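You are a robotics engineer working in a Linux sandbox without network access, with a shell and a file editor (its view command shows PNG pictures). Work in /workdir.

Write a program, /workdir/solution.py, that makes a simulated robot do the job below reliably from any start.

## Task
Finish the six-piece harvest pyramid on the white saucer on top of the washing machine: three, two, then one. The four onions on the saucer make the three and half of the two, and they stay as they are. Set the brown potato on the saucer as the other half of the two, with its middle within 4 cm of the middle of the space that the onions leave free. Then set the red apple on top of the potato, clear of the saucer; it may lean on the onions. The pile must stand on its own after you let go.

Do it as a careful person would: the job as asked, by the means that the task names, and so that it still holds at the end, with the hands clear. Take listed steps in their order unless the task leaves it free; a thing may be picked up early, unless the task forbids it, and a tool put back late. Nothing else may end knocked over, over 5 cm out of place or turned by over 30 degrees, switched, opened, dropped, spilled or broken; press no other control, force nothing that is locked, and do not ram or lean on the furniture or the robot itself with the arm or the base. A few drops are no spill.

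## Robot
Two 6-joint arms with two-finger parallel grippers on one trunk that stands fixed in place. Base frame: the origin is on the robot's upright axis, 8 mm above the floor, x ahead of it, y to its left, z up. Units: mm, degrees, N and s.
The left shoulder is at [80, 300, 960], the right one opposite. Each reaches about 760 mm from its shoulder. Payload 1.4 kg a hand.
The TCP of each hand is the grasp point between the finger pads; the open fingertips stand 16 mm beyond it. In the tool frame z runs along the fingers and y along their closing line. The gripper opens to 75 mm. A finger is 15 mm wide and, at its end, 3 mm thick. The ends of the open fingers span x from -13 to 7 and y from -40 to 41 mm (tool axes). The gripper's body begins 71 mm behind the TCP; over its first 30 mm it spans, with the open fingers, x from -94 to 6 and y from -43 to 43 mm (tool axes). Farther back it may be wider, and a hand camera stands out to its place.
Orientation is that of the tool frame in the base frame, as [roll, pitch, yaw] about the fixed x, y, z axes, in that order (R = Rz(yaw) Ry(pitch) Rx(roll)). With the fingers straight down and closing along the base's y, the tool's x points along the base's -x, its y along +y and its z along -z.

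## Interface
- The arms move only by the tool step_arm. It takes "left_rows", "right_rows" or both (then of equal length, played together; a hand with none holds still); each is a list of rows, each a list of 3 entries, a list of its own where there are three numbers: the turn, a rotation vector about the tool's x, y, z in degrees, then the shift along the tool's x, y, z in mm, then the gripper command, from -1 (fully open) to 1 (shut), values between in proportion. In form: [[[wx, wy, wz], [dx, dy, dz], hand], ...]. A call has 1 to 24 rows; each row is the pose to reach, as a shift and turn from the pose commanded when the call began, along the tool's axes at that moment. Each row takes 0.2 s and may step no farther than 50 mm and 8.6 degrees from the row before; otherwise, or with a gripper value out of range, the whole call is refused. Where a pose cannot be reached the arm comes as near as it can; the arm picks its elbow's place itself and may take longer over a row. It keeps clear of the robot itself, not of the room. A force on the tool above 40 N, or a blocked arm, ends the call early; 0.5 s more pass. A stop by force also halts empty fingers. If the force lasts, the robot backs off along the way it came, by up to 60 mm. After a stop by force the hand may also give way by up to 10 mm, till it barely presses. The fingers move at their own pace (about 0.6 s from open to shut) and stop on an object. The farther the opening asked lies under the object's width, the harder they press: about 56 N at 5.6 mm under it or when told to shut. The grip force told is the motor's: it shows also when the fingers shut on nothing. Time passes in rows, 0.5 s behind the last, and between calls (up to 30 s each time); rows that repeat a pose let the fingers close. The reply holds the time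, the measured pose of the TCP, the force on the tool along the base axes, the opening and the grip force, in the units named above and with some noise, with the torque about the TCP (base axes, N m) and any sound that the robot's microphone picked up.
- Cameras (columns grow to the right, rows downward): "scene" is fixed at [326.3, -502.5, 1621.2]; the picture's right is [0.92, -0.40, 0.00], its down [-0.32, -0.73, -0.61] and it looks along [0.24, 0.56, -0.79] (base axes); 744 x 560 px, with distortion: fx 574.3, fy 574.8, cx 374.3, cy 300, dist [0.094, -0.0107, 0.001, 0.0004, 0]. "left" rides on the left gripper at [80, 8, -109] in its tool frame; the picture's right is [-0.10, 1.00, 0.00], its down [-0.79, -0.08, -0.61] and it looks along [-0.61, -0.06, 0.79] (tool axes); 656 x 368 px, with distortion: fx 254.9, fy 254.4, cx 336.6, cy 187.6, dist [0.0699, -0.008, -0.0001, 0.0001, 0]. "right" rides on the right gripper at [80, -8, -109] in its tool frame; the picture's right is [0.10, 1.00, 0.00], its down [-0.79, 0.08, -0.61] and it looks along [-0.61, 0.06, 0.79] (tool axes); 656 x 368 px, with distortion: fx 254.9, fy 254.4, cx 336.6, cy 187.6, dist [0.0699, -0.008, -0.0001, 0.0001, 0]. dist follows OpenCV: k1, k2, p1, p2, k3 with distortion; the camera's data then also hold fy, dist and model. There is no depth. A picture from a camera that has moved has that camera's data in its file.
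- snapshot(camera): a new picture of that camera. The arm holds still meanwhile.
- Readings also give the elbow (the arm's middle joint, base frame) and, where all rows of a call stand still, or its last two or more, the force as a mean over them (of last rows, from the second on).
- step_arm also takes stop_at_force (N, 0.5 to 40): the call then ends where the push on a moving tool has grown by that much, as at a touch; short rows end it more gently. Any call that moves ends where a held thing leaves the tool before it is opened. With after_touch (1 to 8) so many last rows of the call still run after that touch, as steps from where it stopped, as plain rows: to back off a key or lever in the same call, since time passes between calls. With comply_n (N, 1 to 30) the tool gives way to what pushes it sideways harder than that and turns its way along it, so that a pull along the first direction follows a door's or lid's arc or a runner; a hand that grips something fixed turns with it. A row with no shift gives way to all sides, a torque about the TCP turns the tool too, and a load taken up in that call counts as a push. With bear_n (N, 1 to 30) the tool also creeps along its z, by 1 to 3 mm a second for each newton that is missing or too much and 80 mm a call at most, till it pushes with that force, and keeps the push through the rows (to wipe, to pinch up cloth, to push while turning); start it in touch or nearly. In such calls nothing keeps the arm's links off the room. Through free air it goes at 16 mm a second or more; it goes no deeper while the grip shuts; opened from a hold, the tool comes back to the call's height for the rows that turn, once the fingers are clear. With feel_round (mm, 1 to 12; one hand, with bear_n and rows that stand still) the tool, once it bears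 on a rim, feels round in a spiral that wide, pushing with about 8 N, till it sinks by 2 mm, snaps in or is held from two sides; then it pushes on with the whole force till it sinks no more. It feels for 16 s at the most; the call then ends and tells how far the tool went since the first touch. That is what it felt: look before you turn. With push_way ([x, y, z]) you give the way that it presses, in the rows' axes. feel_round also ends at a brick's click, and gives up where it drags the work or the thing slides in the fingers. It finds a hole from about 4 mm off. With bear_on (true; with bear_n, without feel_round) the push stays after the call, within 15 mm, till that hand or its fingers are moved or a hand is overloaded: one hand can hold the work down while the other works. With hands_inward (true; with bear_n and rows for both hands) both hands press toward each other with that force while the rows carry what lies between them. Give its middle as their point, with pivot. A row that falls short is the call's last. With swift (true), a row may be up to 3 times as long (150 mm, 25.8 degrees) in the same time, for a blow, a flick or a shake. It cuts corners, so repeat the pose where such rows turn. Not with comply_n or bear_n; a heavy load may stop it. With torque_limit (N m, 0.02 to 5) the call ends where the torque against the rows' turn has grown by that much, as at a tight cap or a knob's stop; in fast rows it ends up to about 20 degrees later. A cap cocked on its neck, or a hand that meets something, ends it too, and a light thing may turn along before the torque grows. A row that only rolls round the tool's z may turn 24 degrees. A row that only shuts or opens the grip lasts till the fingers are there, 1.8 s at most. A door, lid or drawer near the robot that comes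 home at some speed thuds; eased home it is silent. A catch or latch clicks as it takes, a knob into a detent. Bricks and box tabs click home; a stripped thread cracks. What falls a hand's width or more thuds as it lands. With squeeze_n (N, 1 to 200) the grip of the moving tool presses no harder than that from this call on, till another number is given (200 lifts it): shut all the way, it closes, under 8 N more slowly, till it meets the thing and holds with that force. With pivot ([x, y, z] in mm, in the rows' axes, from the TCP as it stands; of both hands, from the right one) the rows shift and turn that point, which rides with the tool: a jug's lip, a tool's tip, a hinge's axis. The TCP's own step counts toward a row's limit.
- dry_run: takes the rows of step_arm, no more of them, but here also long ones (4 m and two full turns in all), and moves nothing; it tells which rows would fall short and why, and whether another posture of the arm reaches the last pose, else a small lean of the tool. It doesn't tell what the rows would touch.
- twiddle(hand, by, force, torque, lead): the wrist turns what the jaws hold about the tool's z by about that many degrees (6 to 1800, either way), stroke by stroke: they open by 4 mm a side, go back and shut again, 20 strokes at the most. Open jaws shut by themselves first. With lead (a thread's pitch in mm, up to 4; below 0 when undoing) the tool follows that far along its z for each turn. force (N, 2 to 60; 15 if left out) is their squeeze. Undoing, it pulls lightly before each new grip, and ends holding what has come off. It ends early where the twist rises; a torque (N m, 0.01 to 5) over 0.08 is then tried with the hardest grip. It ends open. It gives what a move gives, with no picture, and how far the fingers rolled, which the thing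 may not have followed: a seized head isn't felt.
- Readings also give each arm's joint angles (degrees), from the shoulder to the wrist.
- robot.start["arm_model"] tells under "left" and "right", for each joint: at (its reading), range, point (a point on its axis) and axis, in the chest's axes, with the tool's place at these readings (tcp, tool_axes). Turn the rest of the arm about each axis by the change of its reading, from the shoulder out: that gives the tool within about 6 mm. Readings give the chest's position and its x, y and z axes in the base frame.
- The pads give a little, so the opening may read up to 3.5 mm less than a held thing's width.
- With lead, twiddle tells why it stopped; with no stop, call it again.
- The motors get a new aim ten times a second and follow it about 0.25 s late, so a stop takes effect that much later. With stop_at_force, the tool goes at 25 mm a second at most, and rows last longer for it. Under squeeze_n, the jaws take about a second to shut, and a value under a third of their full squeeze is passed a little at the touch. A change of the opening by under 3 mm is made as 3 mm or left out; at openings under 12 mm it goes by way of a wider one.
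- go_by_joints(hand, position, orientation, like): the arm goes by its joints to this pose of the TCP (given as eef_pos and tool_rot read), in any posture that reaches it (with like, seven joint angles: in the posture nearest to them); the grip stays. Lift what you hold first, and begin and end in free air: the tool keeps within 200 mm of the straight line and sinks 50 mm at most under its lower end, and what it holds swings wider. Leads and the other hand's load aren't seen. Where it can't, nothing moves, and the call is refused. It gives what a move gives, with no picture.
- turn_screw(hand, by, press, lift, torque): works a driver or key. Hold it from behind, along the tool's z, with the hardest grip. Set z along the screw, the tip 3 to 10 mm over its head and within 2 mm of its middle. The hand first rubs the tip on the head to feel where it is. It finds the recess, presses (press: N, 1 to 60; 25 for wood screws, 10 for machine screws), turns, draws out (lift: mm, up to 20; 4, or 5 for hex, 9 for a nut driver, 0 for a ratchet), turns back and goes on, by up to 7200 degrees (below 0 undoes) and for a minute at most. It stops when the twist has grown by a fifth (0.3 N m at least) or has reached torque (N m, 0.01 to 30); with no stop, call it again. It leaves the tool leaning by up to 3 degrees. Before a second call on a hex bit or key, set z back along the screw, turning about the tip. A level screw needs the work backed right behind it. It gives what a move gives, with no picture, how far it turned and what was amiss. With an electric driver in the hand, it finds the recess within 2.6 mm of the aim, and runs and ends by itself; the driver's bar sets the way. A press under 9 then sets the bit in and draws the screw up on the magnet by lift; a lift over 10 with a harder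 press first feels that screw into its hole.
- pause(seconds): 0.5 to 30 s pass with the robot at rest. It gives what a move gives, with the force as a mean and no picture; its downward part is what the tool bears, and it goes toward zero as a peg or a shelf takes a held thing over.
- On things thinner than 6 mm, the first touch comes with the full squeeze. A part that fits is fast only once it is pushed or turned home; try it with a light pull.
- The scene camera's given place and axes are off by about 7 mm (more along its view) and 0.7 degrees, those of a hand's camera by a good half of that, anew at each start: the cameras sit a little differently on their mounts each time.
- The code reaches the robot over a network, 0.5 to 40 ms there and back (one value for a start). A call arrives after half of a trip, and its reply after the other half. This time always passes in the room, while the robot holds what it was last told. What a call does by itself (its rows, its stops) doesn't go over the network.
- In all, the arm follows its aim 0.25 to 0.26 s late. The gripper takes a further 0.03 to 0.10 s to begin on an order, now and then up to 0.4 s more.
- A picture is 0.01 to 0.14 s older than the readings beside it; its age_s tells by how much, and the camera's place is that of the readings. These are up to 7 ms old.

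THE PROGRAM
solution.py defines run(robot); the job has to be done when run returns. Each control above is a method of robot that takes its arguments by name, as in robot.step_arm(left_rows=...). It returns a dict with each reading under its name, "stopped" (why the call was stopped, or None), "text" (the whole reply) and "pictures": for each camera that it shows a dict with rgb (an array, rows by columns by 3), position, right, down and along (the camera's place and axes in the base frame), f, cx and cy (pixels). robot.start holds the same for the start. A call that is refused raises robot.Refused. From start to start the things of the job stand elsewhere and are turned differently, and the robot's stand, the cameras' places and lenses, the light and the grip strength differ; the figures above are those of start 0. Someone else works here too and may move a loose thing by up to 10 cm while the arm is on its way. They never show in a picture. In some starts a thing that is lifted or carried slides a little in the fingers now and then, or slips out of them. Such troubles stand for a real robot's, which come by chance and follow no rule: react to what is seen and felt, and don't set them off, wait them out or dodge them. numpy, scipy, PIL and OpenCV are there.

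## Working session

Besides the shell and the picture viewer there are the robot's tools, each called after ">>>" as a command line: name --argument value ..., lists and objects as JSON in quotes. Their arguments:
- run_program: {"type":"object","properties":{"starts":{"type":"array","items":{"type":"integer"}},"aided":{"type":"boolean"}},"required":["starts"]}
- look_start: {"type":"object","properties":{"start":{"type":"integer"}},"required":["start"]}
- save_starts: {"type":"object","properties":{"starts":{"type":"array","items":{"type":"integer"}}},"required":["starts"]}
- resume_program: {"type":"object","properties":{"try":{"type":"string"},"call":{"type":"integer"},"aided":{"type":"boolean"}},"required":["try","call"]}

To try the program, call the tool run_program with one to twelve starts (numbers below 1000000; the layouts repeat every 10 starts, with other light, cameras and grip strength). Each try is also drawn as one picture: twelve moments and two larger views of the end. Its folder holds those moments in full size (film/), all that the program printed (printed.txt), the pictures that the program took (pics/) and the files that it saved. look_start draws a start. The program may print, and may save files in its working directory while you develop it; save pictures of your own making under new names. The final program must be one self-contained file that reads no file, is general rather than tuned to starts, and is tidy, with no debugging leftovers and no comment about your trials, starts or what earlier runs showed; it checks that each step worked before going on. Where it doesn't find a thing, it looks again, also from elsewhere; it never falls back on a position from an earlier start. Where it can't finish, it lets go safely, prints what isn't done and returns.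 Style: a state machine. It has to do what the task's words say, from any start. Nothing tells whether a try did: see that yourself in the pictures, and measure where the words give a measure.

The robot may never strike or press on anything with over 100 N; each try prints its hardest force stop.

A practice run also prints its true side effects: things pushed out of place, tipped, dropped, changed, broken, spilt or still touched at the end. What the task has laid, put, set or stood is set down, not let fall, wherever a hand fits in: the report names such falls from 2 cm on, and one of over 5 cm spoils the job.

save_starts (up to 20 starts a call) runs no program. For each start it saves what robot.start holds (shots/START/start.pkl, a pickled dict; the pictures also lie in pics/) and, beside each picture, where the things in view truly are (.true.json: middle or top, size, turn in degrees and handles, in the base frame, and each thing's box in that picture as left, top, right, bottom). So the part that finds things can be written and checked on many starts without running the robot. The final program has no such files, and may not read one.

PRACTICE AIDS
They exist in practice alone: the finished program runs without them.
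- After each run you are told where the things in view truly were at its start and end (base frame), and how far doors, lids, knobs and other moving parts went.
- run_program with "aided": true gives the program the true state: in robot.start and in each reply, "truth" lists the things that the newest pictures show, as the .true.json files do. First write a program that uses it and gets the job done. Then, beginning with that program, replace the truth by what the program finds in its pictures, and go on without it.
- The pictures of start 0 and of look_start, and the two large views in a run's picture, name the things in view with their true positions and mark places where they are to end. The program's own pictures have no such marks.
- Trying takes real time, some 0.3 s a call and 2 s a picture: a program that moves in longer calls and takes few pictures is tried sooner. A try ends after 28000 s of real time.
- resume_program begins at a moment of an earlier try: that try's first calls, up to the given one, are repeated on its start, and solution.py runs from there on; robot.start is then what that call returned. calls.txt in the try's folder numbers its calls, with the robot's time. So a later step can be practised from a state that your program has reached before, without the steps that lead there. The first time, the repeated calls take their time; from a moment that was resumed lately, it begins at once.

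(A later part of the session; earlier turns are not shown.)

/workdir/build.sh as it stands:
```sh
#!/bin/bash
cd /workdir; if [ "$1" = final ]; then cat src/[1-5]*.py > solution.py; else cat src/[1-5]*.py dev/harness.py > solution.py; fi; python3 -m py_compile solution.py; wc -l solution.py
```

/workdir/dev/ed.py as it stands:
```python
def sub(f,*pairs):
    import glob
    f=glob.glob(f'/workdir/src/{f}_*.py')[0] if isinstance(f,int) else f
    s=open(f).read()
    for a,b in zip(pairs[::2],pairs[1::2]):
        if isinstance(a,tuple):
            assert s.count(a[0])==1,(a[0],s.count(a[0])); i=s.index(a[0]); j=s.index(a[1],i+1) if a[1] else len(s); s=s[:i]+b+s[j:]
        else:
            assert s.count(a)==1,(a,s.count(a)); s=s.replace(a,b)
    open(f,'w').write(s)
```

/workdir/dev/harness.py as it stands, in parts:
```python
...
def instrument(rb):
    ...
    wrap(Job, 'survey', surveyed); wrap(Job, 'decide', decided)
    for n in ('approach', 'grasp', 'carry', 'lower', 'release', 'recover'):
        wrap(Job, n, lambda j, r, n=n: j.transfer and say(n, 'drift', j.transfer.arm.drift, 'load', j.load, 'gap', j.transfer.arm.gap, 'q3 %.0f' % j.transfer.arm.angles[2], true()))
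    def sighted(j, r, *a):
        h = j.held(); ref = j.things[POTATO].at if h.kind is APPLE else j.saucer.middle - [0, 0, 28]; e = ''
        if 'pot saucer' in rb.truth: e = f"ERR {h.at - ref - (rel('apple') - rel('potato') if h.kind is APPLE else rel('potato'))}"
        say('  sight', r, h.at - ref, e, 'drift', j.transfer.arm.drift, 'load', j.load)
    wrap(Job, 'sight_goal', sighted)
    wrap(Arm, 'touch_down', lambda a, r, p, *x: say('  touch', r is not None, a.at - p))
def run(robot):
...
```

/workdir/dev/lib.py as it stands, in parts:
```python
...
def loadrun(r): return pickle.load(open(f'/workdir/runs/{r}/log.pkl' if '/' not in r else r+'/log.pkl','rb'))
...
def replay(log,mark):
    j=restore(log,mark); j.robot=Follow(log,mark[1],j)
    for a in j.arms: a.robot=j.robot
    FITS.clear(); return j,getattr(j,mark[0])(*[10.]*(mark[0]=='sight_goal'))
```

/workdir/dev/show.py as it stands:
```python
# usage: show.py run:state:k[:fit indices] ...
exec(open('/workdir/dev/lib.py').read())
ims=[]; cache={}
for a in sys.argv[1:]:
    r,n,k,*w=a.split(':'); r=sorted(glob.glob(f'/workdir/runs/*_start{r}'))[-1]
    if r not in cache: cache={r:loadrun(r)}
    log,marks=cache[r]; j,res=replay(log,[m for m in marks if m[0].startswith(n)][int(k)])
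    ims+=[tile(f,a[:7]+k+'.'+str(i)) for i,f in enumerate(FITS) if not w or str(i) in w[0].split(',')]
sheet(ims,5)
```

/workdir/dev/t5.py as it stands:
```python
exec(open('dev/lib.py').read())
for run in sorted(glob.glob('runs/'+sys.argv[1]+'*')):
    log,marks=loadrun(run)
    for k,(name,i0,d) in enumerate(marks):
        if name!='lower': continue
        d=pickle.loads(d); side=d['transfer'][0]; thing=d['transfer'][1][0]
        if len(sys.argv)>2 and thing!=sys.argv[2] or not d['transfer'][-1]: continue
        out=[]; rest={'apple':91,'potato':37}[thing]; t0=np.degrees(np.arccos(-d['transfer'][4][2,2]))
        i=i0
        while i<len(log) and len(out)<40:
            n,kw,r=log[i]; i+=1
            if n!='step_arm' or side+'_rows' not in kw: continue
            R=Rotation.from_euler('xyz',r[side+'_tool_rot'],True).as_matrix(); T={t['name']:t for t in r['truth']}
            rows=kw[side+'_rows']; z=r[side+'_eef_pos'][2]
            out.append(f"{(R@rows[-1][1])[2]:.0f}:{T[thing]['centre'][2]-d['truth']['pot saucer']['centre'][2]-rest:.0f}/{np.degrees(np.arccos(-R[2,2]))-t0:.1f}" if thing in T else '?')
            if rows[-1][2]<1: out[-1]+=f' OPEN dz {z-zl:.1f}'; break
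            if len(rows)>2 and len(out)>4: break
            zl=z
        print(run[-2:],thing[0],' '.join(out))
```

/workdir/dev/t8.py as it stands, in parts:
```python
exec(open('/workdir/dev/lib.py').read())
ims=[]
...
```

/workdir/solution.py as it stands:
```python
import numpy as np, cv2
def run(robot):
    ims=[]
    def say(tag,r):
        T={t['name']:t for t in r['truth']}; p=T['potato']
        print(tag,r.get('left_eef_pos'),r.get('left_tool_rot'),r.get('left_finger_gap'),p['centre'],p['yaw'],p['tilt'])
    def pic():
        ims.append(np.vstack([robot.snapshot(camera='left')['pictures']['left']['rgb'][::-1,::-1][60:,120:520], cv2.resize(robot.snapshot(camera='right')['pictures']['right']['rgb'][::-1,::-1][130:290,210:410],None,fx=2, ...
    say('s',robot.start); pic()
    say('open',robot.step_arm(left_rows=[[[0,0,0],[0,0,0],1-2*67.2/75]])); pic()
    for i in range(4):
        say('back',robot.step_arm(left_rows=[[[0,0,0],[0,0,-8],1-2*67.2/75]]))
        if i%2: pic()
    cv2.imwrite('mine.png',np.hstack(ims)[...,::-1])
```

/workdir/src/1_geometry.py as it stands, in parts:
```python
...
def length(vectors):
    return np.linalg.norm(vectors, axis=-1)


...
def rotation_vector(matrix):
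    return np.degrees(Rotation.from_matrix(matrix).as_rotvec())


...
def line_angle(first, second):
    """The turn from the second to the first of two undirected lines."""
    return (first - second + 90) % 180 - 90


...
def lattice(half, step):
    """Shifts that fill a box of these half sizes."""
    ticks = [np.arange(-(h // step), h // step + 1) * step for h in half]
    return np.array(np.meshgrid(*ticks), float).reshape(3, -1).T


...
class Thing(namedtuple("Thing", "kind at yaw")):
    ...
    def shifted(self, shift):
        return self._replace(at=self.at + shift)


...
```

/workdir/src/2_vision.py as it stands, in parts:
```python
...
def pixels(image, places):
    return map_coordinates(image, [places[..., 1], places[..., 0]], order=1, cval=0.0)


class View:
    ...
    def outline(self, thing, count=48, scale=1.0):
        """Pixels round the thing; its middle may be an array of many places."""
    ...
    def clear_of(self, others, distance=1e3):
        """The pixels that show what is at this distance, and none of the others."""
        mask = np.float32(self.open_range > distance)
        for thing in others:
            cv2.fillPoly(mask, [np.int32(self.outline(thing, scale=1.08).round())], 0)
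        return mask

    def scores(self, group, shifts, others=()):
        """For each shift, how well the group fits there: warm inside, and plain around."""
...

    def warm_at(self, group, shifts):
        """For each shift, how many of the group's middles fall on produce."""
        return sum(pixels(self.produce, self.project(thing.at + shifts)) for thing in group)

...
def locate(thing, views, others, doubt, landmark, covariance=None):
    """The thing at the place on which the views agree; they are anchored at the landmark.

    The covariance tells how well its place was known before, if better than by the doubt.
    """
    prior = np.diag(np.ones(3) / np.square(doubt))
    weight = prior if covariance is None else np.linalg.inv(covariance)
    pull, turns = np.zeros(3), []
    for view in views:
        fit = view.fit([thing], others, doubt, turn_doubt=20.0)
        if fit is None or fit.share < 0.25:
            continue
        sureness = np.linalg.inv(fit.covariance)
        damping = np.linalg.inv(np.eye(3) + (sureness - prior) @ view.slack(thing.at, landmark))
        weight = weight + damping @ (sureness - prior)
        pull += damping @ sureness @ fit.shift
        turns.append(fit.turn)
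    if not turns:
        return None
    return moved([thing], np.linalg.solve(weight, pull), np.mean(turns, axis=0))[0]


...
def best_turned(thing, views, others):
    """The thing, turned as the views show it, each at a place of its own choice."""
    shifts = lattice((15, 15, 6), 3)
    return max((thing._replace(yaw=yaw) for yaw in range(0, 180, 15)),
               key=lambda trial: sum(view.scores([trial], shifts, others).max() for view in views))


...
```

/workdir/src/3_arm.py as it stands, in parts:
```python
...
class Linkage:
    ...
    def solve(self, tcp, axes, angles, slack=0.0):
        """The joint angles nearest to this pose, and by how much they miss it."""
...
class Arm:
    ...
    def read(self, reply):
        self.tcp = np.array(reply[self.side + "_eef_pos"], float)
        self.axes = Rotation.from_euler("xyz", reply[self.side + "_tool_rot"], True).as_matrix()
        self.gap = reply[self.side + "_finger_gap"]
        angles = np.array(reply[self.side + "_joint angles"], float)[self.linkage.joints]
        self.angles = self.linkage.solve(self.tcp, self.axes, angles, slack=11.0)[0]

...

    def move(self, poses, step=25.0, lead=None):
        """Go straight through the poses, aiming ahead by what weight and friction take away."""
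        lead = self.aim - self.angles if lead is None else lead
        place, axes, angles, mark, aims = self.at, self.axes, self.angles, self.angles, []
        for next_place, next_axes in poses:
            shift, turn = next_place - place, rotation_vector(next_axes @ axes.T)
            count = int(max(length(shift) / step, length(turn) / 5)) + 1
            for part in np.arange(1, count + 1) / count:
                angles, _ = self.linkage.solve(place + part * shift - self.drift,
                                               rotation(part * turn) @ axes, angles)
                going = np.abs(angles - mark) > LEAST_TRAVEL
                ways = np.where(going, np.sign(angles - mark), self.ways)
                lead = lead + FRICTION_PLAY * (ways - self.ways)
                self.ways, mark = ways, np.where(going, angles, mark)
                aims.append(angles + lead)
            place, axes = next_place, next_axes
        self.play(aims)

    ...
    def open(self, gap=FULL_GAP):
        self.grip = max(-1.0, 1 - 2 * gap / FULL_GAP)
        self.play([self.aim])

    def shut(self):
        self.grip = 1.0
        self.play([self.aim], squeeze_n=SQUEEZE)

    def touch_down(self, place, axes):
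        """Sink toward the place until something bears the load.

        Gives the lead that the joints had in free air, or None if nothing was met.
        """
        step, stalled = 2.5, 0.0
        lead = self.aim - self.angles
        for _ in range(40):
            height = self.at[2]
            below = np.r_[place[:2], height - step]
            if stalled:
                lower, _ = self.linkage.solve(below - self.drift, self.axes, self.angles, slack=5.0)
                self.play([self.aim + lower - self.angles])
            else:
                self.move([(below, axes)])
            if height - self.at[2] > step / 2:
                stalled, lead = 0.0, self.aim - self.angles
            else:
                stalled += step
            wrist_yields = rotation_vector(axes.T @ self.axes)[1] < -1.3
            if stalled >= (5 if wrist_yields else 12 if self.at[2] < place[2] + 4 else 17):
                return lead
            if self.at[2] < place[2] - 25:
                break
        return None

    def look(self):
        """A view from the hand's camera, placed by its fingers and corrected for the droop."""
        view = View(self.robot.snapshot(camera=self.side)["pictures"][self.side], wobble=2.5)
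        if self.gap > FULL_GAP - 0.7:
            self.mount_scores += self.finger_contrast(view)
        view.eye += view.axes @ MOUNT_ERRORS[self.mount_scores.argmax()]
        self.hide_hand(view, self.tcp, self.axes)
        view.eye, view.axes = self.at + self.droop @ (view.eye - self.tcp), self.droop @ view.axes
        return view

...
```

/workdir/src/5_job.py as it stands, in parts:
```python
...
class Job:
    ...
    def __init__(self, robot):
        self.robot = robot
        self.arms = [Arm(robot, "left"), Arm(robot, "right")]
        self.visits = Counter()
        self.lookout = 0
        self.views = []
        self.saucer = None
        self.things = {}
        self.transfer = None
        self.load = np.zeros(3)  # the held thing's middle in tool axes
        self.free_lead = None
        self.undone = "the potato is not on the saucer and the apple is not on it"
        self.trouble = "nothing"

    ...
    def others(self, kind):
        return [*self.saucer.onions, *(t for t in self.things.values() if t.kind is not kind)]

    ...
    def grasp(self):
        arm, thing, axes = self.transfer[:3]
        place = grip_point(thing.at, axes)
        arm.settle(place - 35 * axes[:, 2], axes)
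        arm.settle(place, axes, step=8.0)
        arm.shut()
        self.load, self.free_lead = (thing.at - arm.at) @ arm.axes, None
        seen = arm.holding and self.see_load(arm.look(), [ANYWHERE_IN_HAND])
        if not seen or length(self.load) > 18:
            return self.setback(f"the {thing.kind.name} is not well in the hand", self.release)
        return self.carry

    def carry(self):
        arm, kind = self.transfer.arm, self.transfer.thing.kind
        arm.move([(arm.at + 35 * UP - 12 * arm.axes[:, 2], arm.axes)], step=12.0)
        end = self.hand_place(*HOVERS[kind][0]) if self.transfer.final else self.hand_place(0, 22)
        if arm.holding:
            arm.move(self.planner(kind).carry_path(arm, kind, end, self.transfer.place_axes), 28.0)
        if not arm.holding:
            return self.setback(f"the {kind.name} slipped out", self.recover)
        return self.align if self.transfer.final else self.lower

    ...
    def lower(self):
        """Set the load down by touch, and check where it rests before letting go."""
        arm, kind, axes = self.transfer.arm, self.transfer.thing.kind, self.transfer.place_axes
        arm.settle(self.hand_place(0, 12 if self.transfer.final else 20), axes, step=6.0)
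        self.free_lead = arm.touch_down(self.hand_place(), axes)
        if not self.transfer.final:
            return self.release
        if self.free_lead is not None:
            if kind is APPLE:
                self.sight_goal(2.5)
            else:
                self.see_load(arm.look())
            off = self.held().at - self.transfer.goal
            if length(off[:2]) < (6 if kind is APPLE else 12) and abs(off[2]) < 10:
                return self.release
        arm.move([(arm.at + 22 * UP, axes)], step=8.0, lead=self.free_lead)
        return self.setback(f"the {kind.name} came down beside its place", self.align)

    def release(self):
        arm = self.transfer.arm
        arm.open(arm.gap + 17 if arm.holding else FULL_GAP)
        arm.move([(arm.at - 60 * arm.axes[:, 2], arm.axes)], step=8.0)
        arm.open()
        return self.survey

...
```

View /workdir/runs/014_start55/mine.png

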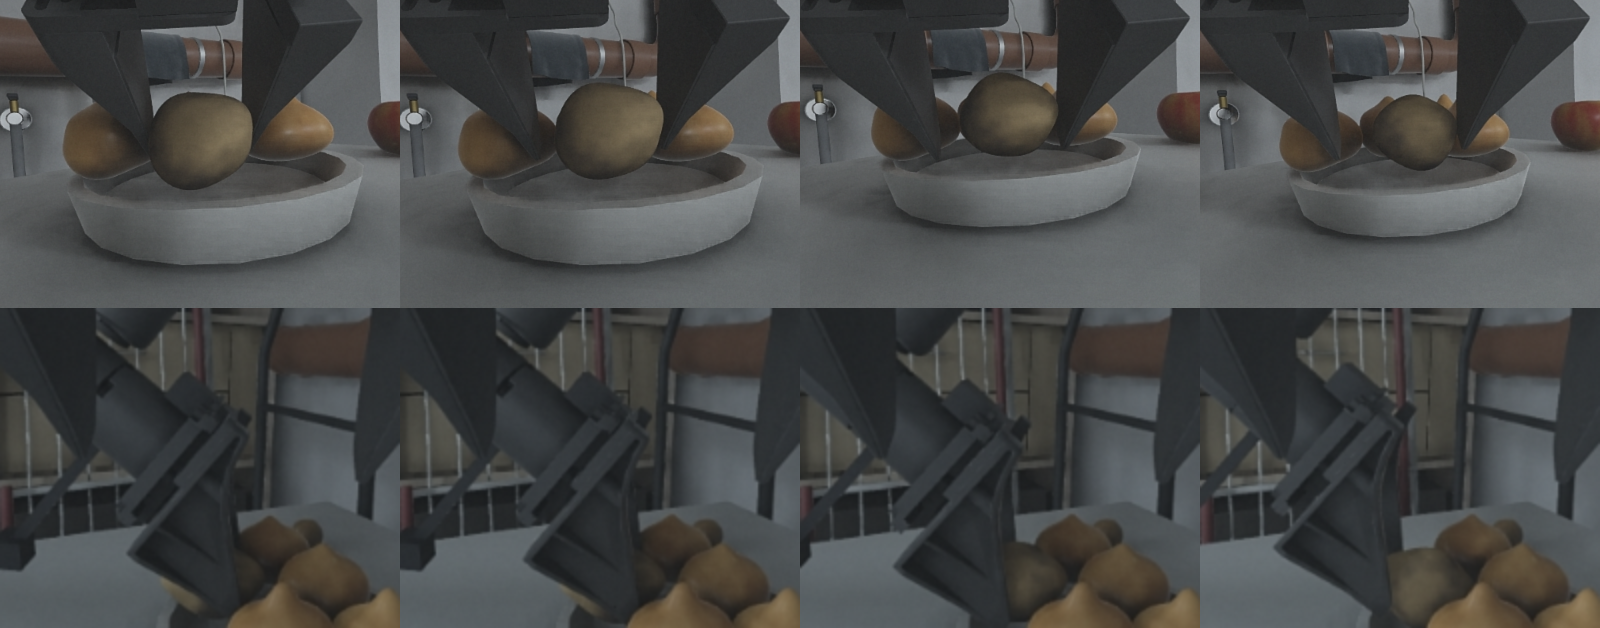

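```bash
cd /workdir && ./build.sh; for f in runs/01[123]*/out.txt; do grep -E "(lower|release)" $f | head -2 | sed -E 's/.*gap ([0-9.]*).*TRUE p (\[[^]]*\] y[-0-9]* t[0-9]*).*/\1 \2/' | paste - - | sed "s/^/${f:14:2} /"; done
```

```text
1041 solution.py
30 50.4 [-53.  39.  72.] y-40 t2	50.4 [-49.  37.  77.] y-41 t1
31 50.2 [-51.  36.  82.] y-34 t0	50.2 [-49.  38.  80.] y-34 t1
32 75.1 [ 41. 237.  23.] y-70 t0	75.1 [ 41. 237.  23.] y-70 t0
34 50.9 [-52.  40.  77.] y-10 t1	50.8 [-24. 204.  23.] y46 t1
35 51.4 [-50.  37.  51.] y160 t0	75.0 [-50.  36.  51.] y160 t0
36 51.2 [-44.  43.  52.] y-43 t1	74.9 [-43.  43.  51.] y-44 t0
37 54.2 [-28.  30.  71.] y-174 t3	54.2 [-31.  34.  71.] y-174 t2
38 75.1 [ 20. 246.  23.] y-10 t0	75.1 [ 19. 245.  23.] y-10 t0
39 74.9 [-99. 174.  23.] y-111 t0	74.9 [-101.  175.   23.] y-110 t0
40 50.0 [-49.  38.  52.] y-35 t4	75.0 [-47.  38.  51.] y-34 t0
41 49.8 [-52.  35.  52.] y-33 t3	75.0 [-51.  35.  51.] y-32 t0
42 50.0 [-48.  39.  63.] y-38 t2	50.0 [-45.  36.  71.] y-38 t2
43 51.8 [-49.  34.  52.] y-24 t4	74.9 [-49.  32.  51.] y-25 t0
44 50.4 [-53.  36.  51.] y-10 t0	74.5 [-53.  36.  51.] y-10 t0
45 51.3 [-46.  33.  52.] y165 t3	75.0 [-45.  32.  51.] y164 t0
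46 51.9 [-41.  44.  51.] y-27 t1	74.8 [-41.  44.  51.] y-28 t0
47 56.3 [-39.  35.  51.] y-178 t1	75.1 [-39.  35.  51.] y-180 t0
48 50.5 [-58.  38.  51.] y-40 t4	74.6 [-75.  27.  52.] y-45 t48
49 51.8 [-50.  37.  74.] y171 t2	51.8 [-36.  35.  51.] y170 t1
50 50.0 [-52.  36.  52.] y-34 t1	74.9 [-52.  36.  51.] y-33 t0
51 50.2 [-53.  34.  51.] y-34 t0	75.0 [-53.  34.  51.] y-34 t0
52 50.9 [-47.  34.  52.] y-41 t3	74.9 [-47.  32.  51.] y-42 t0
53 51.8 [-47.  39.  52.] y-23 t3	75.0 [-47.  38.  51.] y-24 t0
54 50.9 [-53.  38.  51.] y-10 t1	74.9 [-53.  38.  51.] y-10 t0
55 50.2 [-44.  34.  51.] y163 t0	74.9 [-58.  19.  52.] y159 t48
56 51.9 [-44.  45.  51.] y-36 t1	74.9 [-43.  45.  51.] y-36 t0
57 51.6 [-47.  40.  51.] y167 t0	74.8 [-46.  39.  51.] y167 t0
58 50.5 [-51.  35.  52.] y-38 t1	74.5 [-51.  35.  51.] y-38 t0
59 49.9 [-47.  35.  52.] y178 t2	74.9 [-47.  35.  51.] y178 t0
```

```bash
cd /workdir && cat > dev/t9.py <<'E'
exec(open('/workdir/dev/lib.py').read())
def contrast(v,t,sh,others,im):
    clear=v.clear_of(others,length(t.at-v.eye)); a,b=v.outline(t.shifted(sh),24,.88),v.outline(t.shifted(sh),24,1.12)
    w=pixels(clear,a)*pixels(clear,b); d=pixels(v.warmth,a)-pixels(v.warmth,b)
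    if im: d=np.sqrt(np.maximum(d,0)+.4*np.abs(pixels(v.brightness,a)-pixels(v.brightness,b)))
    return ((d*w).sum(1)/(w.sum(1)+3)).max()
Y=np.arange(0,180,15); sh=lattice((12,12,4),2)
for r in sorted(sum([glob.glob('runs/'+a+'*') for a in sys.argv[1:]],[])):
    log,marks=loadrun(r); o=[]
    for m in [m for m in marks if m[0]=='survey'][:2]:
        j,_=replay(log,m); p=j.things[POTATO]; O=j.others(POTATO)
        for f in (lambda v,t:v.scores([t],sh,O).max(),lambda v,t:contrast(v,t,sh,O,0),lambda v,t:contrast(v,t,sh,O,1)):
            s=np.sum([[f(v,p._replace(yaw=y)) for y in Y] for v in j.views],0); e=line_angle(Y,j.truth['potato']['yaw'])
            o.append('%4.0f(%.2f)'%(e[s.argmax()],s[abs(e)<25].max()-s[abs(e)>45].max()))
    print(r[-2:],*o)
E
(python3 dev/t9.py 012 >o1 & python3 dev/t9.py 013 > o2; wait; cat o1 o2)
```

```text
40    7(0.49)    7(0.29)    7(0.29)    4(0.04)    4(0.11)    4(0.15)
41   11(0.40)   11(0.23)   11(0.27)   17(0.19)   17(0.12)    2(0.13)
42    0(0.45)    0(0.26)    0(0.32)    7(0.11)    7(0.14)    7(0.16)
43    3(0.33)    3(0.26)    3(0.29)   -5(0.12)   -5(0.13)   -5(0.19)
44    0(0.43)    0(0.25)    0(0.25)   70(-0.01)   10(0.11)   -5(0.15)
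45  -14(0.48)    1(0.26)    1(0.27)  -14(0.07)  -14(0.13)  -14(0.09)
46    3(0.45)    3(0.26)    3(0.32)  -17(0.13)   -2(0.16)   -2(0.22)
47   -2(0.55)   -2(0.26)   -2(0.31)   15(0.09)    0(0.14)    0(0.14)
48   10(0.50)   10(0.22)   10(0.26)    0(0.37)    0(0.17)    0(0.21)
49   -6(0.25)    9(0.23)   -6(0.22)  -15(0.12)    0(0.09)    0(0.10)
50    7(0.51)    7(0.29)    7(0.33)  -72(-0.02)  -12(0.10)  -12(0.14)
51   11(0.42)   11(0.24)   11(0.28)   19(0.15)   19(0.12)   19(0.13)
52   15(0.50)   15(0.24)    0(0.27)   -3(0.02)   -3(0.13)   -3(0.13)
53    3(0.28)    3(0.25)    3(0.26)    9(0.15)    9(0.15)   -6(0.18)
54   15(0.28)   15(0.17)   15(0.15)   10(0.03)   -5(0.14)   -5(0.18)
55  -14(0.48)    1(0.23)    1(0.23)    6(0.16)    6(0.17)   -9(0.12)
56    3(0.32)    3(0.21)    3(0.25)    6(0.10)   -9(0.16)   -9(0.20)
57   13(0.41)   13(0.22)   -2(0.22)   -2(0.23)   -2(0.21)   -2(0.21)
58   10(0.50)   10(0.23)   10(0.26)   23(0.17)    8(0.08)    8(0.10)
59   -6(0.28)   -6(0.27)   -6(0.23)    2(0.12)    2(0.19)    2(0.21)
```

```bash
cd /workdir && python3 - <<'E'
exec(open('dev/ed.py').read())
sub(2, "    def warm_at(self", '''    def contrasts(self, thing, shifts, others):
        """For each shift, how much the picture changes across the thing's outline."""
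        clear = self.clear_of(others, length(thing.at - self.eye))
        inner, outer = (self.outline(thing.shifted(shifts), 24, scale) for scale in (0.88, 1.12))
        cooling = np.maximum(pixels(self.warmth, inner) - pixels(self.warmth, outer), 0)
        shading = np.abs(pixels(self.brightness, inner) - pixels(self.brightness, outer))
        shown = pixels(clear, inner) * pixels(clear, outer)
        return (shown * np.sqrt(cooling + 0.4 * shading)).sum(1) / (shown.sum(1) + 3)

    def warm_at(self''',
 "lattice((15, 15, 6), 3)", "lattice((14, 14, 4), 2)",
 "key=lambda trial: sum(view.scores([trial], shifts, others).max() for view in views))", "key=lambda trial: sum(view.contrasts(trial, shifts, others).max() for view in views))",
 "others, doubt, turn_doubt=20.0)", "others, doubt)")
sub(3, ("    def touch_down(", "    def look("),
'''    def touch_down(self, place, axes):
        """Sink toward the place until something bears the load, then stop pressing on it.

        Tells whether anything was met.
        """
        step, stalled = 2.5, 0.0
        free_lead = self.aim - self.angles
        for _ in range(40):
            height = self.at[2]
            below = np.r_[place[:2], height - step]
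            if stalled:
                lower, _ = self.linkage.solve(below - self.drift, self.axes, self.angles, slack=5.0)
                self.play([self.aim + lower - self.angles])
            else:
                self.move([(below, axes)])
            if height - self.at[2] > step / 2:
                stalled, free_lead = 0.0, self.aim - self.angles
            else:
                stalled += step
            wrist_yields = rotation_vector(axes.T @ self.axes)[1] < -1.3
            if stalled >= (5 if wrist_yields else 12 if self.at[2] < place[2] + 4 else 17):
                self.play([self.angles + free_lead])
                return True
            if self.at[2] < place[2] - 25:
                break
        return False

''', "def move(self, poses, step=25.0, lead=None):", "def move(self, poses, step=25.0):",
 "self.aim - self.angles if lead is None else lead", "self.aim - self.angles",
 "    def shut(self):", '''    def let_go(self):
        """Ease the grip first, so that the fingers steady the thing while it comes to rest."""
        width = self.gap
        for play in (5.5, 17):
            self.open(width + play)

    def shut(self):''')
sub(5, "        self.free_lead = None\n", "", "self.load, self.free_lead = (thing.at - arm.at) @ arm.axes, None", "self.load = (thing.at - arm.at) @ arm.axes",
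 "self.free_lead = arm.touch_down(", "touched = arm.touch_down(", "if self.free_lead is not None:", "if touched:", ", lead=self.free_lead", "",
 "        arm.open(arm.gap + 17 if arm.holding else FULL_GAP)\n", "        if arm.holding:\n            arm.let_go()\n        else:\n            arm.open()\n")
sub('dev/harness.py', "r is not None, a.at - p", "r, a.at - p")
E
./build.sh
```

```text
1059 solution.py
```

>>> run_program --starts '[50,52,55,60,61,62,64,68]' --aided true

```text
start 50: the program ran to its end; ended at 141 s after 124 calls; force stops 0; side effects: none; picture: runs/015_start50/film.png
truly, at the start (base frame, mm): potato middle [518.0, 221.0, 864.0], turned -22.0 degrees; pot saucer middle [688.0, 53.0, 854.0], turned 1.0 degrees; apple middle [758.0, -180.0, 872.0], turned 121.0 degrees; washing machine power button middle [367.0, -215.0, 794.0], slid to -0.0 (shut 0.0, open 3.0); detergent drawer middle [418.0, 231.0, 758.0], slid to 0.0 (shut 0.0, open 140.0); washing machine start button middle [367.0, -215.0, 748.0], slid to -0.0 (shut 0.0, open 3.0); washing machine programme dial middle [349.0, 39.0, 769.0], turned to -0.0 degrees (shut 0.0, open 240.0); onion middle [704.0, 114.0, 895.0], turned 1.0 degrees; onion middle [655.0, 18.0, 895.0], turned 1.0 degrees; onion middle [710.0, 54.0, 895.0], turned 1.0 degrees; walnut middle [814.0, 221.0, 856.0], turned 1.0 degrees; onion middle [707.0, -8.0, 895.0], turned 1.0 degrees
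truly, at the end (base frame, mm): potato middle [638.0, 87.0, 891.0], turned -35.0 degrees; pot saucer middle [688.0, 53.0, 854.0], turned 1.0 degrees; apple middle [639.0, 84.0, 945.0], turned 159.0 degrees; washing machine power button middle [367.0, -215.0, 794.0], slid to -0.0 (shut 0.0, open 3.0); detergent drawer middle [418.0, 231.0, 758.0], slid to 0.0 (shut 0.0, open 140.0); washing machine start button middle [367.0, -215.0, 748.0], slid to -0.0 (shut 0.0, open 3.0); onion middle [704.0, 114.0, 895.0], turned 1.0 degrees
truly, parts that move: washing machine power button slides from 0 (shut) to 3 (open) mm: -0 at the start, -0 to -0 on the way, -0 at the end; detergent drawer slides from 0 (shut) to 140 (open) mm: 0 at the start, 0 to 0 on the way, 0 at the end; washing machine start button slides from 0 (shut) to 3 (open) mm: -0 at the start, -0 to -0 on the way, -0 at the end; washing machine programme dial turns from 0 (shut) to 240 (open) degrees: -0 at the start, -0 to -0 on the way, -0 at the end; washer water tap turns from 0 (shut) to 90 (open) degrees: 90 at the start, 90 to 90 on the way, 90 at the end

start 52: the program ran to its end; ended at 140 s after 123 calls; force stops 0; side effects: none; picture: runs/015_start52/film.png
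truly, at the start (base frame, mm): potato middle [654.0, 238.0, 876.0], turned -75.0 degrees; pot saucer middle [615.0, -2.0, 867.0], turned 6.0 degrees; apple middle [694.0, -234.0, 884.0], turned 1.0 degrees; onion middle [584.0, -40.0, 908.0], turned 6.0 degrees; onion middle [626.0, 60.0, 908.0], turned 6.0 degrees; onion middle [639.0, -61.0, 908.0], turned 6.0 degrees; walnut middle [726.0, 176.0, 869.0], turned 6.0 degrees; onion middle [636.0, 0.0, 908.0], turned 6.0 degrees
truly, at the end (base frame, mm): potato middle [574.0, 60.0, 905.0], turned -27.0 degrees; pot saucer middle [615.0, -2.0, 867.0], turned 6.0 degrees; apple middle [593.0, -6.0, 912.0], turned 27.0 degrees; onion middle [578.0, -64.0, 908.0], turned 11.0 degrees
truly, parts that move: washing machine programme dial turns from 0 (shut) to 240 (open) degrees: -0 at the start, -0 to -0 on the way, -0 at the end; washer water tap turns from 0 (shut) to 90 (open) degrees: 90 at the start, 90 to 90 on the way, 90 at the end

start 55: the program ran to its end; ended at 100 s after 90 calls; force stops 0; side effects: none; picture: runs/015_start55/film.png
truly, at the start (base frame, mm): potato middle [651.0, 202.0, 873.0], turned 179.0 degrees; pot saucer middle [655.0, -25.0, 864.0], turned 2.0 degrees; apple middle [631.0, -276.0, 881.0], turned 29.0 degrees; washing machine power button middle [421.0, -291.0, 803.0], slid to -0.0 (shut 0.0, open 3.0); washing machine start button middle [421.0, -291.0, 757.0], slid to -0.0 (shut 0.0, open 3.0); detergent drawer middle [471.0, 155.0, 767.0], slid to 0.0 (shut 0.0, open 140.0); washing machine programme dial middle [402.0, -37.0, 778.0], turned to -0.0 degrees (shut 0.0, open 240.0); onion middle [622.0, -60.0, 905.0], turned 2.0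 degrees; onion middle [674.0, -85.0, 905.0], turned 2.0 degrees; onion middle [671.0, 36.0, 905.0], turned 2.0 degrees; onion middle [677.0, -24.0, 905.0], turned 2.0 degrees; walnut middle [780.0, 143.0, 865.0], turned 2.0 degrees
truly, at the end (base frame, mm): potato middle [603.0, 12.0, 901.0], turned 153.0 degrees; pot saucer middle [655.0, -25.0, 864.0], turned 2.0 degrees; apple middle [603.0, 11.0, 955.0], turned 56.0 degrees; washing machine power button middle [421.0, -291.0, 803.0], slid to -0.0 (shut 0.0, open 3.0); washing machine start button middle [421.0, -291.0, 757.0], slid to -0.0 (shut 0.0, open 3.0); detergent drawer middle [471.0, 155.0, 767.0], slid to 0.0 (shut 0.0, open 140.0); washing machine programme dial middle [402.0, -37.0, 778.0], turned to -0.0 degrees (shut 0.0, open 240.0); onion middle [622.0, -60.0, 905.0], turned 2.0 degrees; onion middle [674.0, -85.0, 905.0], turned 2.0 degrees
truly, parts that move: washing machine power button slides from 0 (shut) to 3 (open) mm: -0 at the start, -0 to -0 on the way, -0 at the end; washing machine start button slides from 0 (shut) to 3 (open) mm: -0 at the start, -0 to -0 on the way, -0 at the end; detergent drawer slides from 0 (shut) to 140 (open) mm: 0 at the start, 0 to 0 on the way, 0 at the end; washing machine programme dial turns from 0 (shut) to 240 (open) degrees: -0 at the start, -0 to -0 on the way, -0 at the end

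start 60: the program ran to its end; ended at 135 s after 117 calls; force stops 0; side effects: none; picture: runs/015_start60/film.png
truly, at the start (base frame, mm): potato middle [518.0, 221.0, 868.0], turned -22.0 degrees; pot saucer middle [688.0, 53.0, 859.0], turned 1.0 degrees; apple middle [758.0, -180.0, 876.0], turned 121.0 degrees; washing machine power button middle [367.0, -215.0, 798.0], slid to -0.0 (shut 0.0, open 3.0); detergent drawer middle [418.0, 231.0, 763.0], slid to 0.0 (shut 0.0, open 140.0); washing machine start button middle [367.0, -215.0, 752.0], slid to -0.0 (shut 0.0, open 3.0); washing machine programme dial middle [349.0, 39.0, 773.0], turned to -0.0 degrees (shut 0.0, open 240.0); onion middle [704.0, 114.0, 900.0], turned 1.0 degrees; onion middle [655.0, 18.0, 900.0], turned 1.0 degrees; onion middle [710.0, 54.0, 900.0], turned 1.0 degrees; walnut middle [814.0, 221.0, 861.0], turned 1.0 degrees; onion middle [707.0, -8.0, 900.0], turned 1.0 degrees
truly, at the end (base frame, mm): potato middle [640.0, 85.0, 896.0], turned -34.0 degrees; pot saucer middle [688.0, 53.0, 859.0], turned 1.0 degrees; apple middle [640.0, 82.0, 950.0], turned 141.0 degrees; washing machine power button middle [367.0, -215.0, 798.0], slid to -0.0 (shut 0.0, open 3.0); detergent drawer middle [418.0, 231.0, 763.0], slid to 0.0 (shut 0.0, open 140.0); washing machine start button middle [367.0, -215.0, 752.0], slid to -0.0 (shut 0.0, open 3.0); washing machine programme dial middle [349.0, 39.0, 773.0], turned to -0.0 degrees (shut 0.0, open 240.0); onion middle [704.0, 114.0, 900.0], turned 1.0 degrees; onion middle [655.0, 18.0, 900.0], turned 1.0 degrees
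truly, parts that move: washing machine power button slides from 0 (shut) to 3 (open) mm: -0 at the start, -0 to -0 on the way, -0 at the end; detergent drawer slides from 0 (shut) to 140 (open) mm: 0 at the start, 0 to 0 on the way, 0 at the end; washing machine start button slides from 0 (shut) to 3 (open) mm: -0 at the start, -0 to -0 on the way, -0 at the end; washing machine programme dial turns from 0 (shut) to 240 (open) degrees: -0 at the start, -0 to -0 on the way, -0 at the end; washer water tap turns from 0 (shut) to 90 (open) degrees: 90 at the start, 90 to 90 on the way, 90 at the end

start 61: the program ran to its end; ended at 143 s after 128 calls; force stops 0; side effects: none; picture: runs/015_start61/film.png
truly, at the start (base frame, mm): potato middle [586.0, 294.0, 873.0], turned -26.0 degrees; pot saucer middle [729.0, 70.0, 864.0], turned 5.0 degrees; apple middle [667.0, -155.0, 881.0], turned -34.0 degrees; detergent drawer middle [492.0, 236.0, 768.0], slid to 0.0 (shut 0.0, open 140.0); washing machine start button middle [468.0, -213.0, 757.0], slid to -0.0 (shut 0.0, open 3.0); washing machine programme dial middle [435.0, 41.0, 778.0], turned to -0.0 degrees (shut 0.0, open 240.0); onion middle [742.0, 133.0, 905.0], turned 5.0 degrees; onion middle [698.0, 34.0, 905.0], turned 5.0 degrees; onion middle [751.0, 72.0, 905.0], turned 5.0 degrees
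truly, at the end (base frame, mm): potato middle [683.0, 104.0, 901.0], turned -20.0 degrees; pot saucer middle [729.0, 70.0, 864.0], turned 5.0 degrees; apple middle [684.0, 105.0, 955.0], turned -4.0 degrees; washing machine power button middle [468.0, -213.0, 803.0], slid to -0.0 (shut 0.0, open 3.0); detergent drawer middle [492.0, 236.0, 768.0], slid to 0.0 (shut 0.0, open 140.0); washing machine start button middle [468.0, -213.0, 757.0], slid to -0.0 (shut 0.0, open 3.0); washing machine programme dial middle [435.0, 41.0, 778.0], turned to -0.0 degrees (shut 0.0, open 240.0)
truly, parts that move: detergent drawer slides from 0 (shut) to 140 (open) mm: 0 at the start, 0 to 0 on the way, 0 at the end; washing machine start button slides from 0 (shut) to 3 (open) mm: -0 at the start, -0 to -0 on the way, -0 at the end; washing machine programme dial turns from 0 (shut) to 240 (open) degrees: -0 at the start, -0 to -0 on the way, -0 at the end; washing machine power button slides from 0 (shut) to 3 (open) mm: -0 at the start, -0 to -0 on the way, -0 at the end

start 62: the program ran to its end; ended at 106 s after 99 calls; force stops 0; side effects: none; picture: runs/015_start62/film.png
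truly, at the start (base frame, mm): potato middle [654.0, 238.0, 874.0], turned -75.0 degrees; pot saucer middle [615.0, -2.0, 865.0], turned 6.0 degrees; apple middle [694.0, -234.0, 882.0], turned 1.0 degrees; detergent drawer middle [306.0, 150.0, 768.0], slid to 0.0 (shut 0.0, open 140.0); onion middle [584.0, -40.0, 906.0], turned 6.0 degrees; onion middle [626.0, 60.0, 906.0], turned 6.0 degrees; onion middle [639.0, -61.0, 906.0], turned 6.0 degrees; walnut middle [726.0, 176.0, 866.0], turned 6.0 degrees; onion middle [636.0, 0.0, 906.0], turned 6.0 degrees
truly, at the end (base frame, mm): potato middle [571.0, 35.0, 902.0], turned -35.0 degrees; pot saucer middle [615.0, -2.0, 865.0], turned 6.0 degrees; apple middle [572.0, 33.0, 956.0], turned 28.0 degrees; detergent drawer middle [306.0, 150.0, 768.0], slid to 0.0 (shut 0.0, open 140.0); onion middle [584.0, -40.0, 906.0], turned 6.0 degrees; onion middle [639.0, -61.0, 906.0], turned 6.0 degrees; onion middle [629.0, 63.0, 906.0], turned -1.0 degrees; onion middle [636.0, 0.0, 906.0], turned 6.0 degrees
truly, parts that move: detergent drawer slides from 0 (shut) to 140 (open) mm: 0 at the start, 0 to 0 on the way, 0 at the end; washing machine programme dial turns from 0 (shut) to 240 (open) degrees: -0 at the start, -0 to -0 on the way, -0 at the end; washer water tap turns from 0 (shut) to 90 (open) degrees: 90 at the start, 90 to 90 on the way, 90 at the end

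start 64: the program ran to its end; ended at 85 s after 55 calls; force stops 0; side effects: none; picture: runs/015_start64/film.png
truly, at the start (base frame, mm): potato middle [631.0, 272.0, 867.0], turned 45.0 degrees; pot saucer middle [660.0, 74.0, 858.0], turned 6.0 degrees; apple middle [751.0, -129.0, 875.0], turned 103.0 degrees; washing machine power button middle [457.0, -209.0, 797.0], slid to -0.0 (shut 0.0, open 3.0); detergent drawer middle [471.0, 240.0, 762.0], slid to 0.0 (shut 0.0, open 140.0); washing machine start button middle [457.0, -209.0, 751.0], slid to -0.0 (shut 0.0, open 3.0); washing machine programme dial middle [418.0, 44.0, 772.0], turned to -0.0 degrees (shut 0.0, open 240.0); onion middle [672.0, 137.0, 899.0], turned 6.0 degrees; onion middle [630.0, 37.0, 899.0], turned 6.0 degrees; onion middle [682.0, 77.0, 899.0], turned 6.0 degrees; walnut middle [772.0, 252.0, 860.0], turned 6.0 degrees; onion middle [685.0, 16.0, 899.0], turned 6.0 degrees
truly, at the end (base frame, mm): potato middle [631.0, 272.0, 867.0], turned 45.0 degrees; pot saucer middle [660.0, 74.0, 858.0], turned 6.0 degrees; apple middle [751.0, -129.0, 875.0], turned 103.0 degrees; detergent drawer middle [471.0, 240.0, 762.0], slid to 0.0 (shut 0.0, open 140.0); washing machine programme dial middle [418.0, 44.0, 772.0], turned to -0.0 degrees (shut 0.0, open 240.0); onion middle [672.0, 137.0, 899.0], turned 6.0 degrees; onion middle [630.0, 37.0, 899.0], turned 6.0 degrees; onion middle [682.0, 77.0, 899.0], turned 6.0 degrees
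truly, parts that move: washing machine power button slides from 0 (shut) to 3 (open) mm: -0 at the start, -0 to -0 on the way, -0 at the end; detergent drawer slides from 0 (shut) to 140 (open) mm: 0 at the start, 0 to 0 on the way, 0 at the end; washing machine start button slides from 0 (shut) to 3 (open) mm: -0 at the start, -0 to -0 on the way, -0 at the end; washing machine programme dial turns from 0 (shut) to 240 (open) degrees: -0 at the start, -0 to -0 on the way, -0 at the end

start 68: the program ran to its end; ended at 93 s after 85 calls; force stops 0; side effects: none; picture: runs/015_start68/film.png
truly, at the start (base frame, mm): potato middle [662.0, 284.0, 883.0], turned -10.0 degrees; pot saucer middle [643.0, 38.0, 874.0], turned 6.0 degrees; apple middle [635.0, -194.0, 891.0], turned 106.0 degrees; washing machine power button middle [330.0, -258.0, 813.0], slid to -0.0 (shut 0.0, open 3.0); washing machine start button middle [330.0, -258.0, 767.0], slid to -0.0 (shut 0.0, open 3.0); onion middle [654.0, 101.0, 915.0], turned 6.0 degrees; washing machine programme dial middle [290.0, -6.0, 788.0], turned to -0.0 degrees (shut 0.0, open 240.0); walnut middle [753.0, 217.0, 875.0], turned 6.0 degrees; onion middle [613.0, 1.0, 915.0], turned 6.0 degrees; onion middle [665.0, 41.0, 915.0], turned 6.0 degrees; onion middle [667.0, -20.0, 915.0], turned 6.0 degrees
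truly, at the end (base frame, mm): potato middle [595.0, 76.0, 911.0], turned -30.0 degrees; pot saucer middle [643.0, 38.0, 874.0], turned 6.0 degrees; apple middle [589.0, 71.0, 965.0], turned 130.0 degrees; washing machine power button middle [330.0, -258.0, 813.0], slid to -0.0 (shut 0.0, open 3.0); washing machine start button middle [330.0, -258.0, 767.0], slid to -0.0 (shut 0.0, open 3.0); detergent drawer middle [342.0, 191.0, 777.0], slid to 0.0 (shut 0.0, open 140.0); washing machine programme dial middle [290.0, -6.0, 788.0], turned to -0.0 degrees (shut 0.0, open 240.0); onion middle [655.0, 101.0, 915.0], turned 8.0 degrees; onion middle [613.0, 1.0, 915.0], turned 6.0 degrees; onion middle [665.0, 41.0, 915.0], turned 6.0 degrees; onion middle [667.0, -20.0, 915.0], turned 6.0 degrees
truly, parts that move: washing machine power button slides from 0 (shut) to 3 (open) mm: -0 at the start, -0 to -0 on the way, -0 at the end; washing machine start button slides from 0 (shut) to 3 (open) mm: -0 at the start, -0 to -0 on the way, -0 at the end; washing machine programme dial turns from 0 (shut) to 240 (open) degrees: -0 at the start, -0 to -0 on the way, -0 at the end; detergent drawer slides from 0 (shut) to 140 (open) mm: 0 at the start, 0 to 0 on the way, 0 at the end; washer water tap turns from 0 (shut) to 90 (open) degrees: 90 at the start, 90 to 90 on the way, 90 at the end
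```

```bash
cd /workdir && sed -n '11,40p' runs/015_start52/out.txt | cut -c1-160 | grep -v -E "approach|carry" | head -16; echo; head -6 runs/015_start64/out.txt | cut -c1-160; python3 dev/t5.py 015_start52 apple; python3 dev/show.py 64:appr:0 64:appr:1 52:sight:3
```

```text
[46 t52] survey 3 saucer [612.6  -8.4 877.9] apple [  80.3 -229.6   31.1] y0 potato [-37.4  41.3  51.9] y150 nut [109.5 180.3  14.2] y0  TRUE p [-37.  43.  54.]
[46 t52] plan right apple tilt 55 az 6 -> 33 [575.2  32.9 955.7] True
[55 t64] grasp drift [ 2.8 -4.6 -9.7] load [ 4. -1.  4.] gap 66.7 q3 70  TRUE p [-37.  43.  54.] y-41 t32 a [  79. -232.   31.] y1 t0
[61 t73]   sight True [-23.  -15.1  72.8] ERR [ 5.   6.9 -2.2] drift [  4.6  -1.7 -16.7] load [ 4.3 -0.9  3.9]
[64 t75]   sight True [-2.6 -2.4 63.9] ERR [ 4.4  4.6 -4.1] drift [  4.2  -3.7 -19.2] load [ 4.4 -0.7  3.9]
[77 t86]   touch True [ 5.3  4.6 -2.6]
[79 t86]   sight True [ 2.  -1.7 48.3] ERR [-4.  10.3 -7.7] drift [  0.7 -10.2 -22. ] load [ 4.7 -0.7  4.1]
[79 t86] lower drift [  0.7 -10.2 -22. ] load [ 4.7 -0.7  4.1] gap 66.7 q3 70  TRUE p [-41.  54.  52.] y-46 t48 a [-35.  42. 108.] y29 t2
[83 t91] release drift [  0.7 -10.2 -22. ] load [ 4.7 -0.7  4.1] gap 74.9 q3 82  TRUE p [-36.  53.  52.] y-43 t48 a [-27.   8.  88.] y48 t40
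[88 t97] survey 3 saucer [614.5  -4.3 878.1] potato [-38.1  52.2  55.1] y150 apple [-27.5  17.8 100.1] y0 nut [107.4 175.   14.4] y-0  TRUE p [-36.  53.  52.] y
[88 t97] plan left apple tilt 55 az -53 -> -26 [576.4  48.  959.2] True
Setback: the apple is not well in the hand
[98 t111] grasp drift [-0.4  4.4 22.7] load [-3.3 -0.6  4.5] gap 58.6 q3 73  TRUE p [-41.  62.  52.] y-27 t48 a [-22.  -4.  59.] y27 t50
[102 t115] release drift [-0.4  4.4 22.7] load [-3.3 -0.6  4.5] gap 74.9 q3 84  TRUE p [-41.  62.  52.] y-27 t48 a [-22.  -4.  59.] y27 t51
[106 t119] survey 3 saucer [615.1  -4.8 878.2] potato [-41.8  55.5  53.3] y148 apple [-43.7 -66.2  58.8] y-0 nut [-33.3   9.5  40.8] y-0  TRUE p [-41.  62.  52.
Setback: no hand can reach the apple

[9 t8] survey 3 saucer [656.3  39.1 880.3] apple [  90.5 -196.8   30.8] y0 potato [-29.4 186.1  21.5] y49 nut [105.  169.7  14. ] y0  TRUE p [-29. 198.  23.] y4
[9 t8] plan left potato tilt 46 az 32 -> -23 [604.6  71.9 903.3] True
Setback: the potato is no longer there
[12 t16] approach drift [0. 0. 0.] load [0. 0. 0.] gap 75.1 q3 75  TRUE p [-29. 198.  23.] y45 t0 a [  91. -203.   31.] y103 t0
[16 t20] survey 3 saucer [656.4  38.7 880.6] apple [  90.3 -197.1   30.8] y-0 potato [-29.1 186.   21.6] y48 nut [105.8 168.   14.3] y0  TRUE p [-29. 198.  23.]
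[16 t20] plan left potato tilt 46 az 32 -> -23 [604.7  71.6 903.6] True
52 a 2:18/-0.0 10:12/-0.3 9:16/-0.3 -7:17/0.4 -2:12/0.0 -16:13/0.2 -2:13/0.4 -2:6/-0.1 -3:6/0.2 -2:7/0.4 -2:5/1.0 -3:4/2.4 9:3/2.9 0:2/2.8 OPEN dz -1.0
Setback: the potato is no longer there
Setback: the potato is no longer there
```

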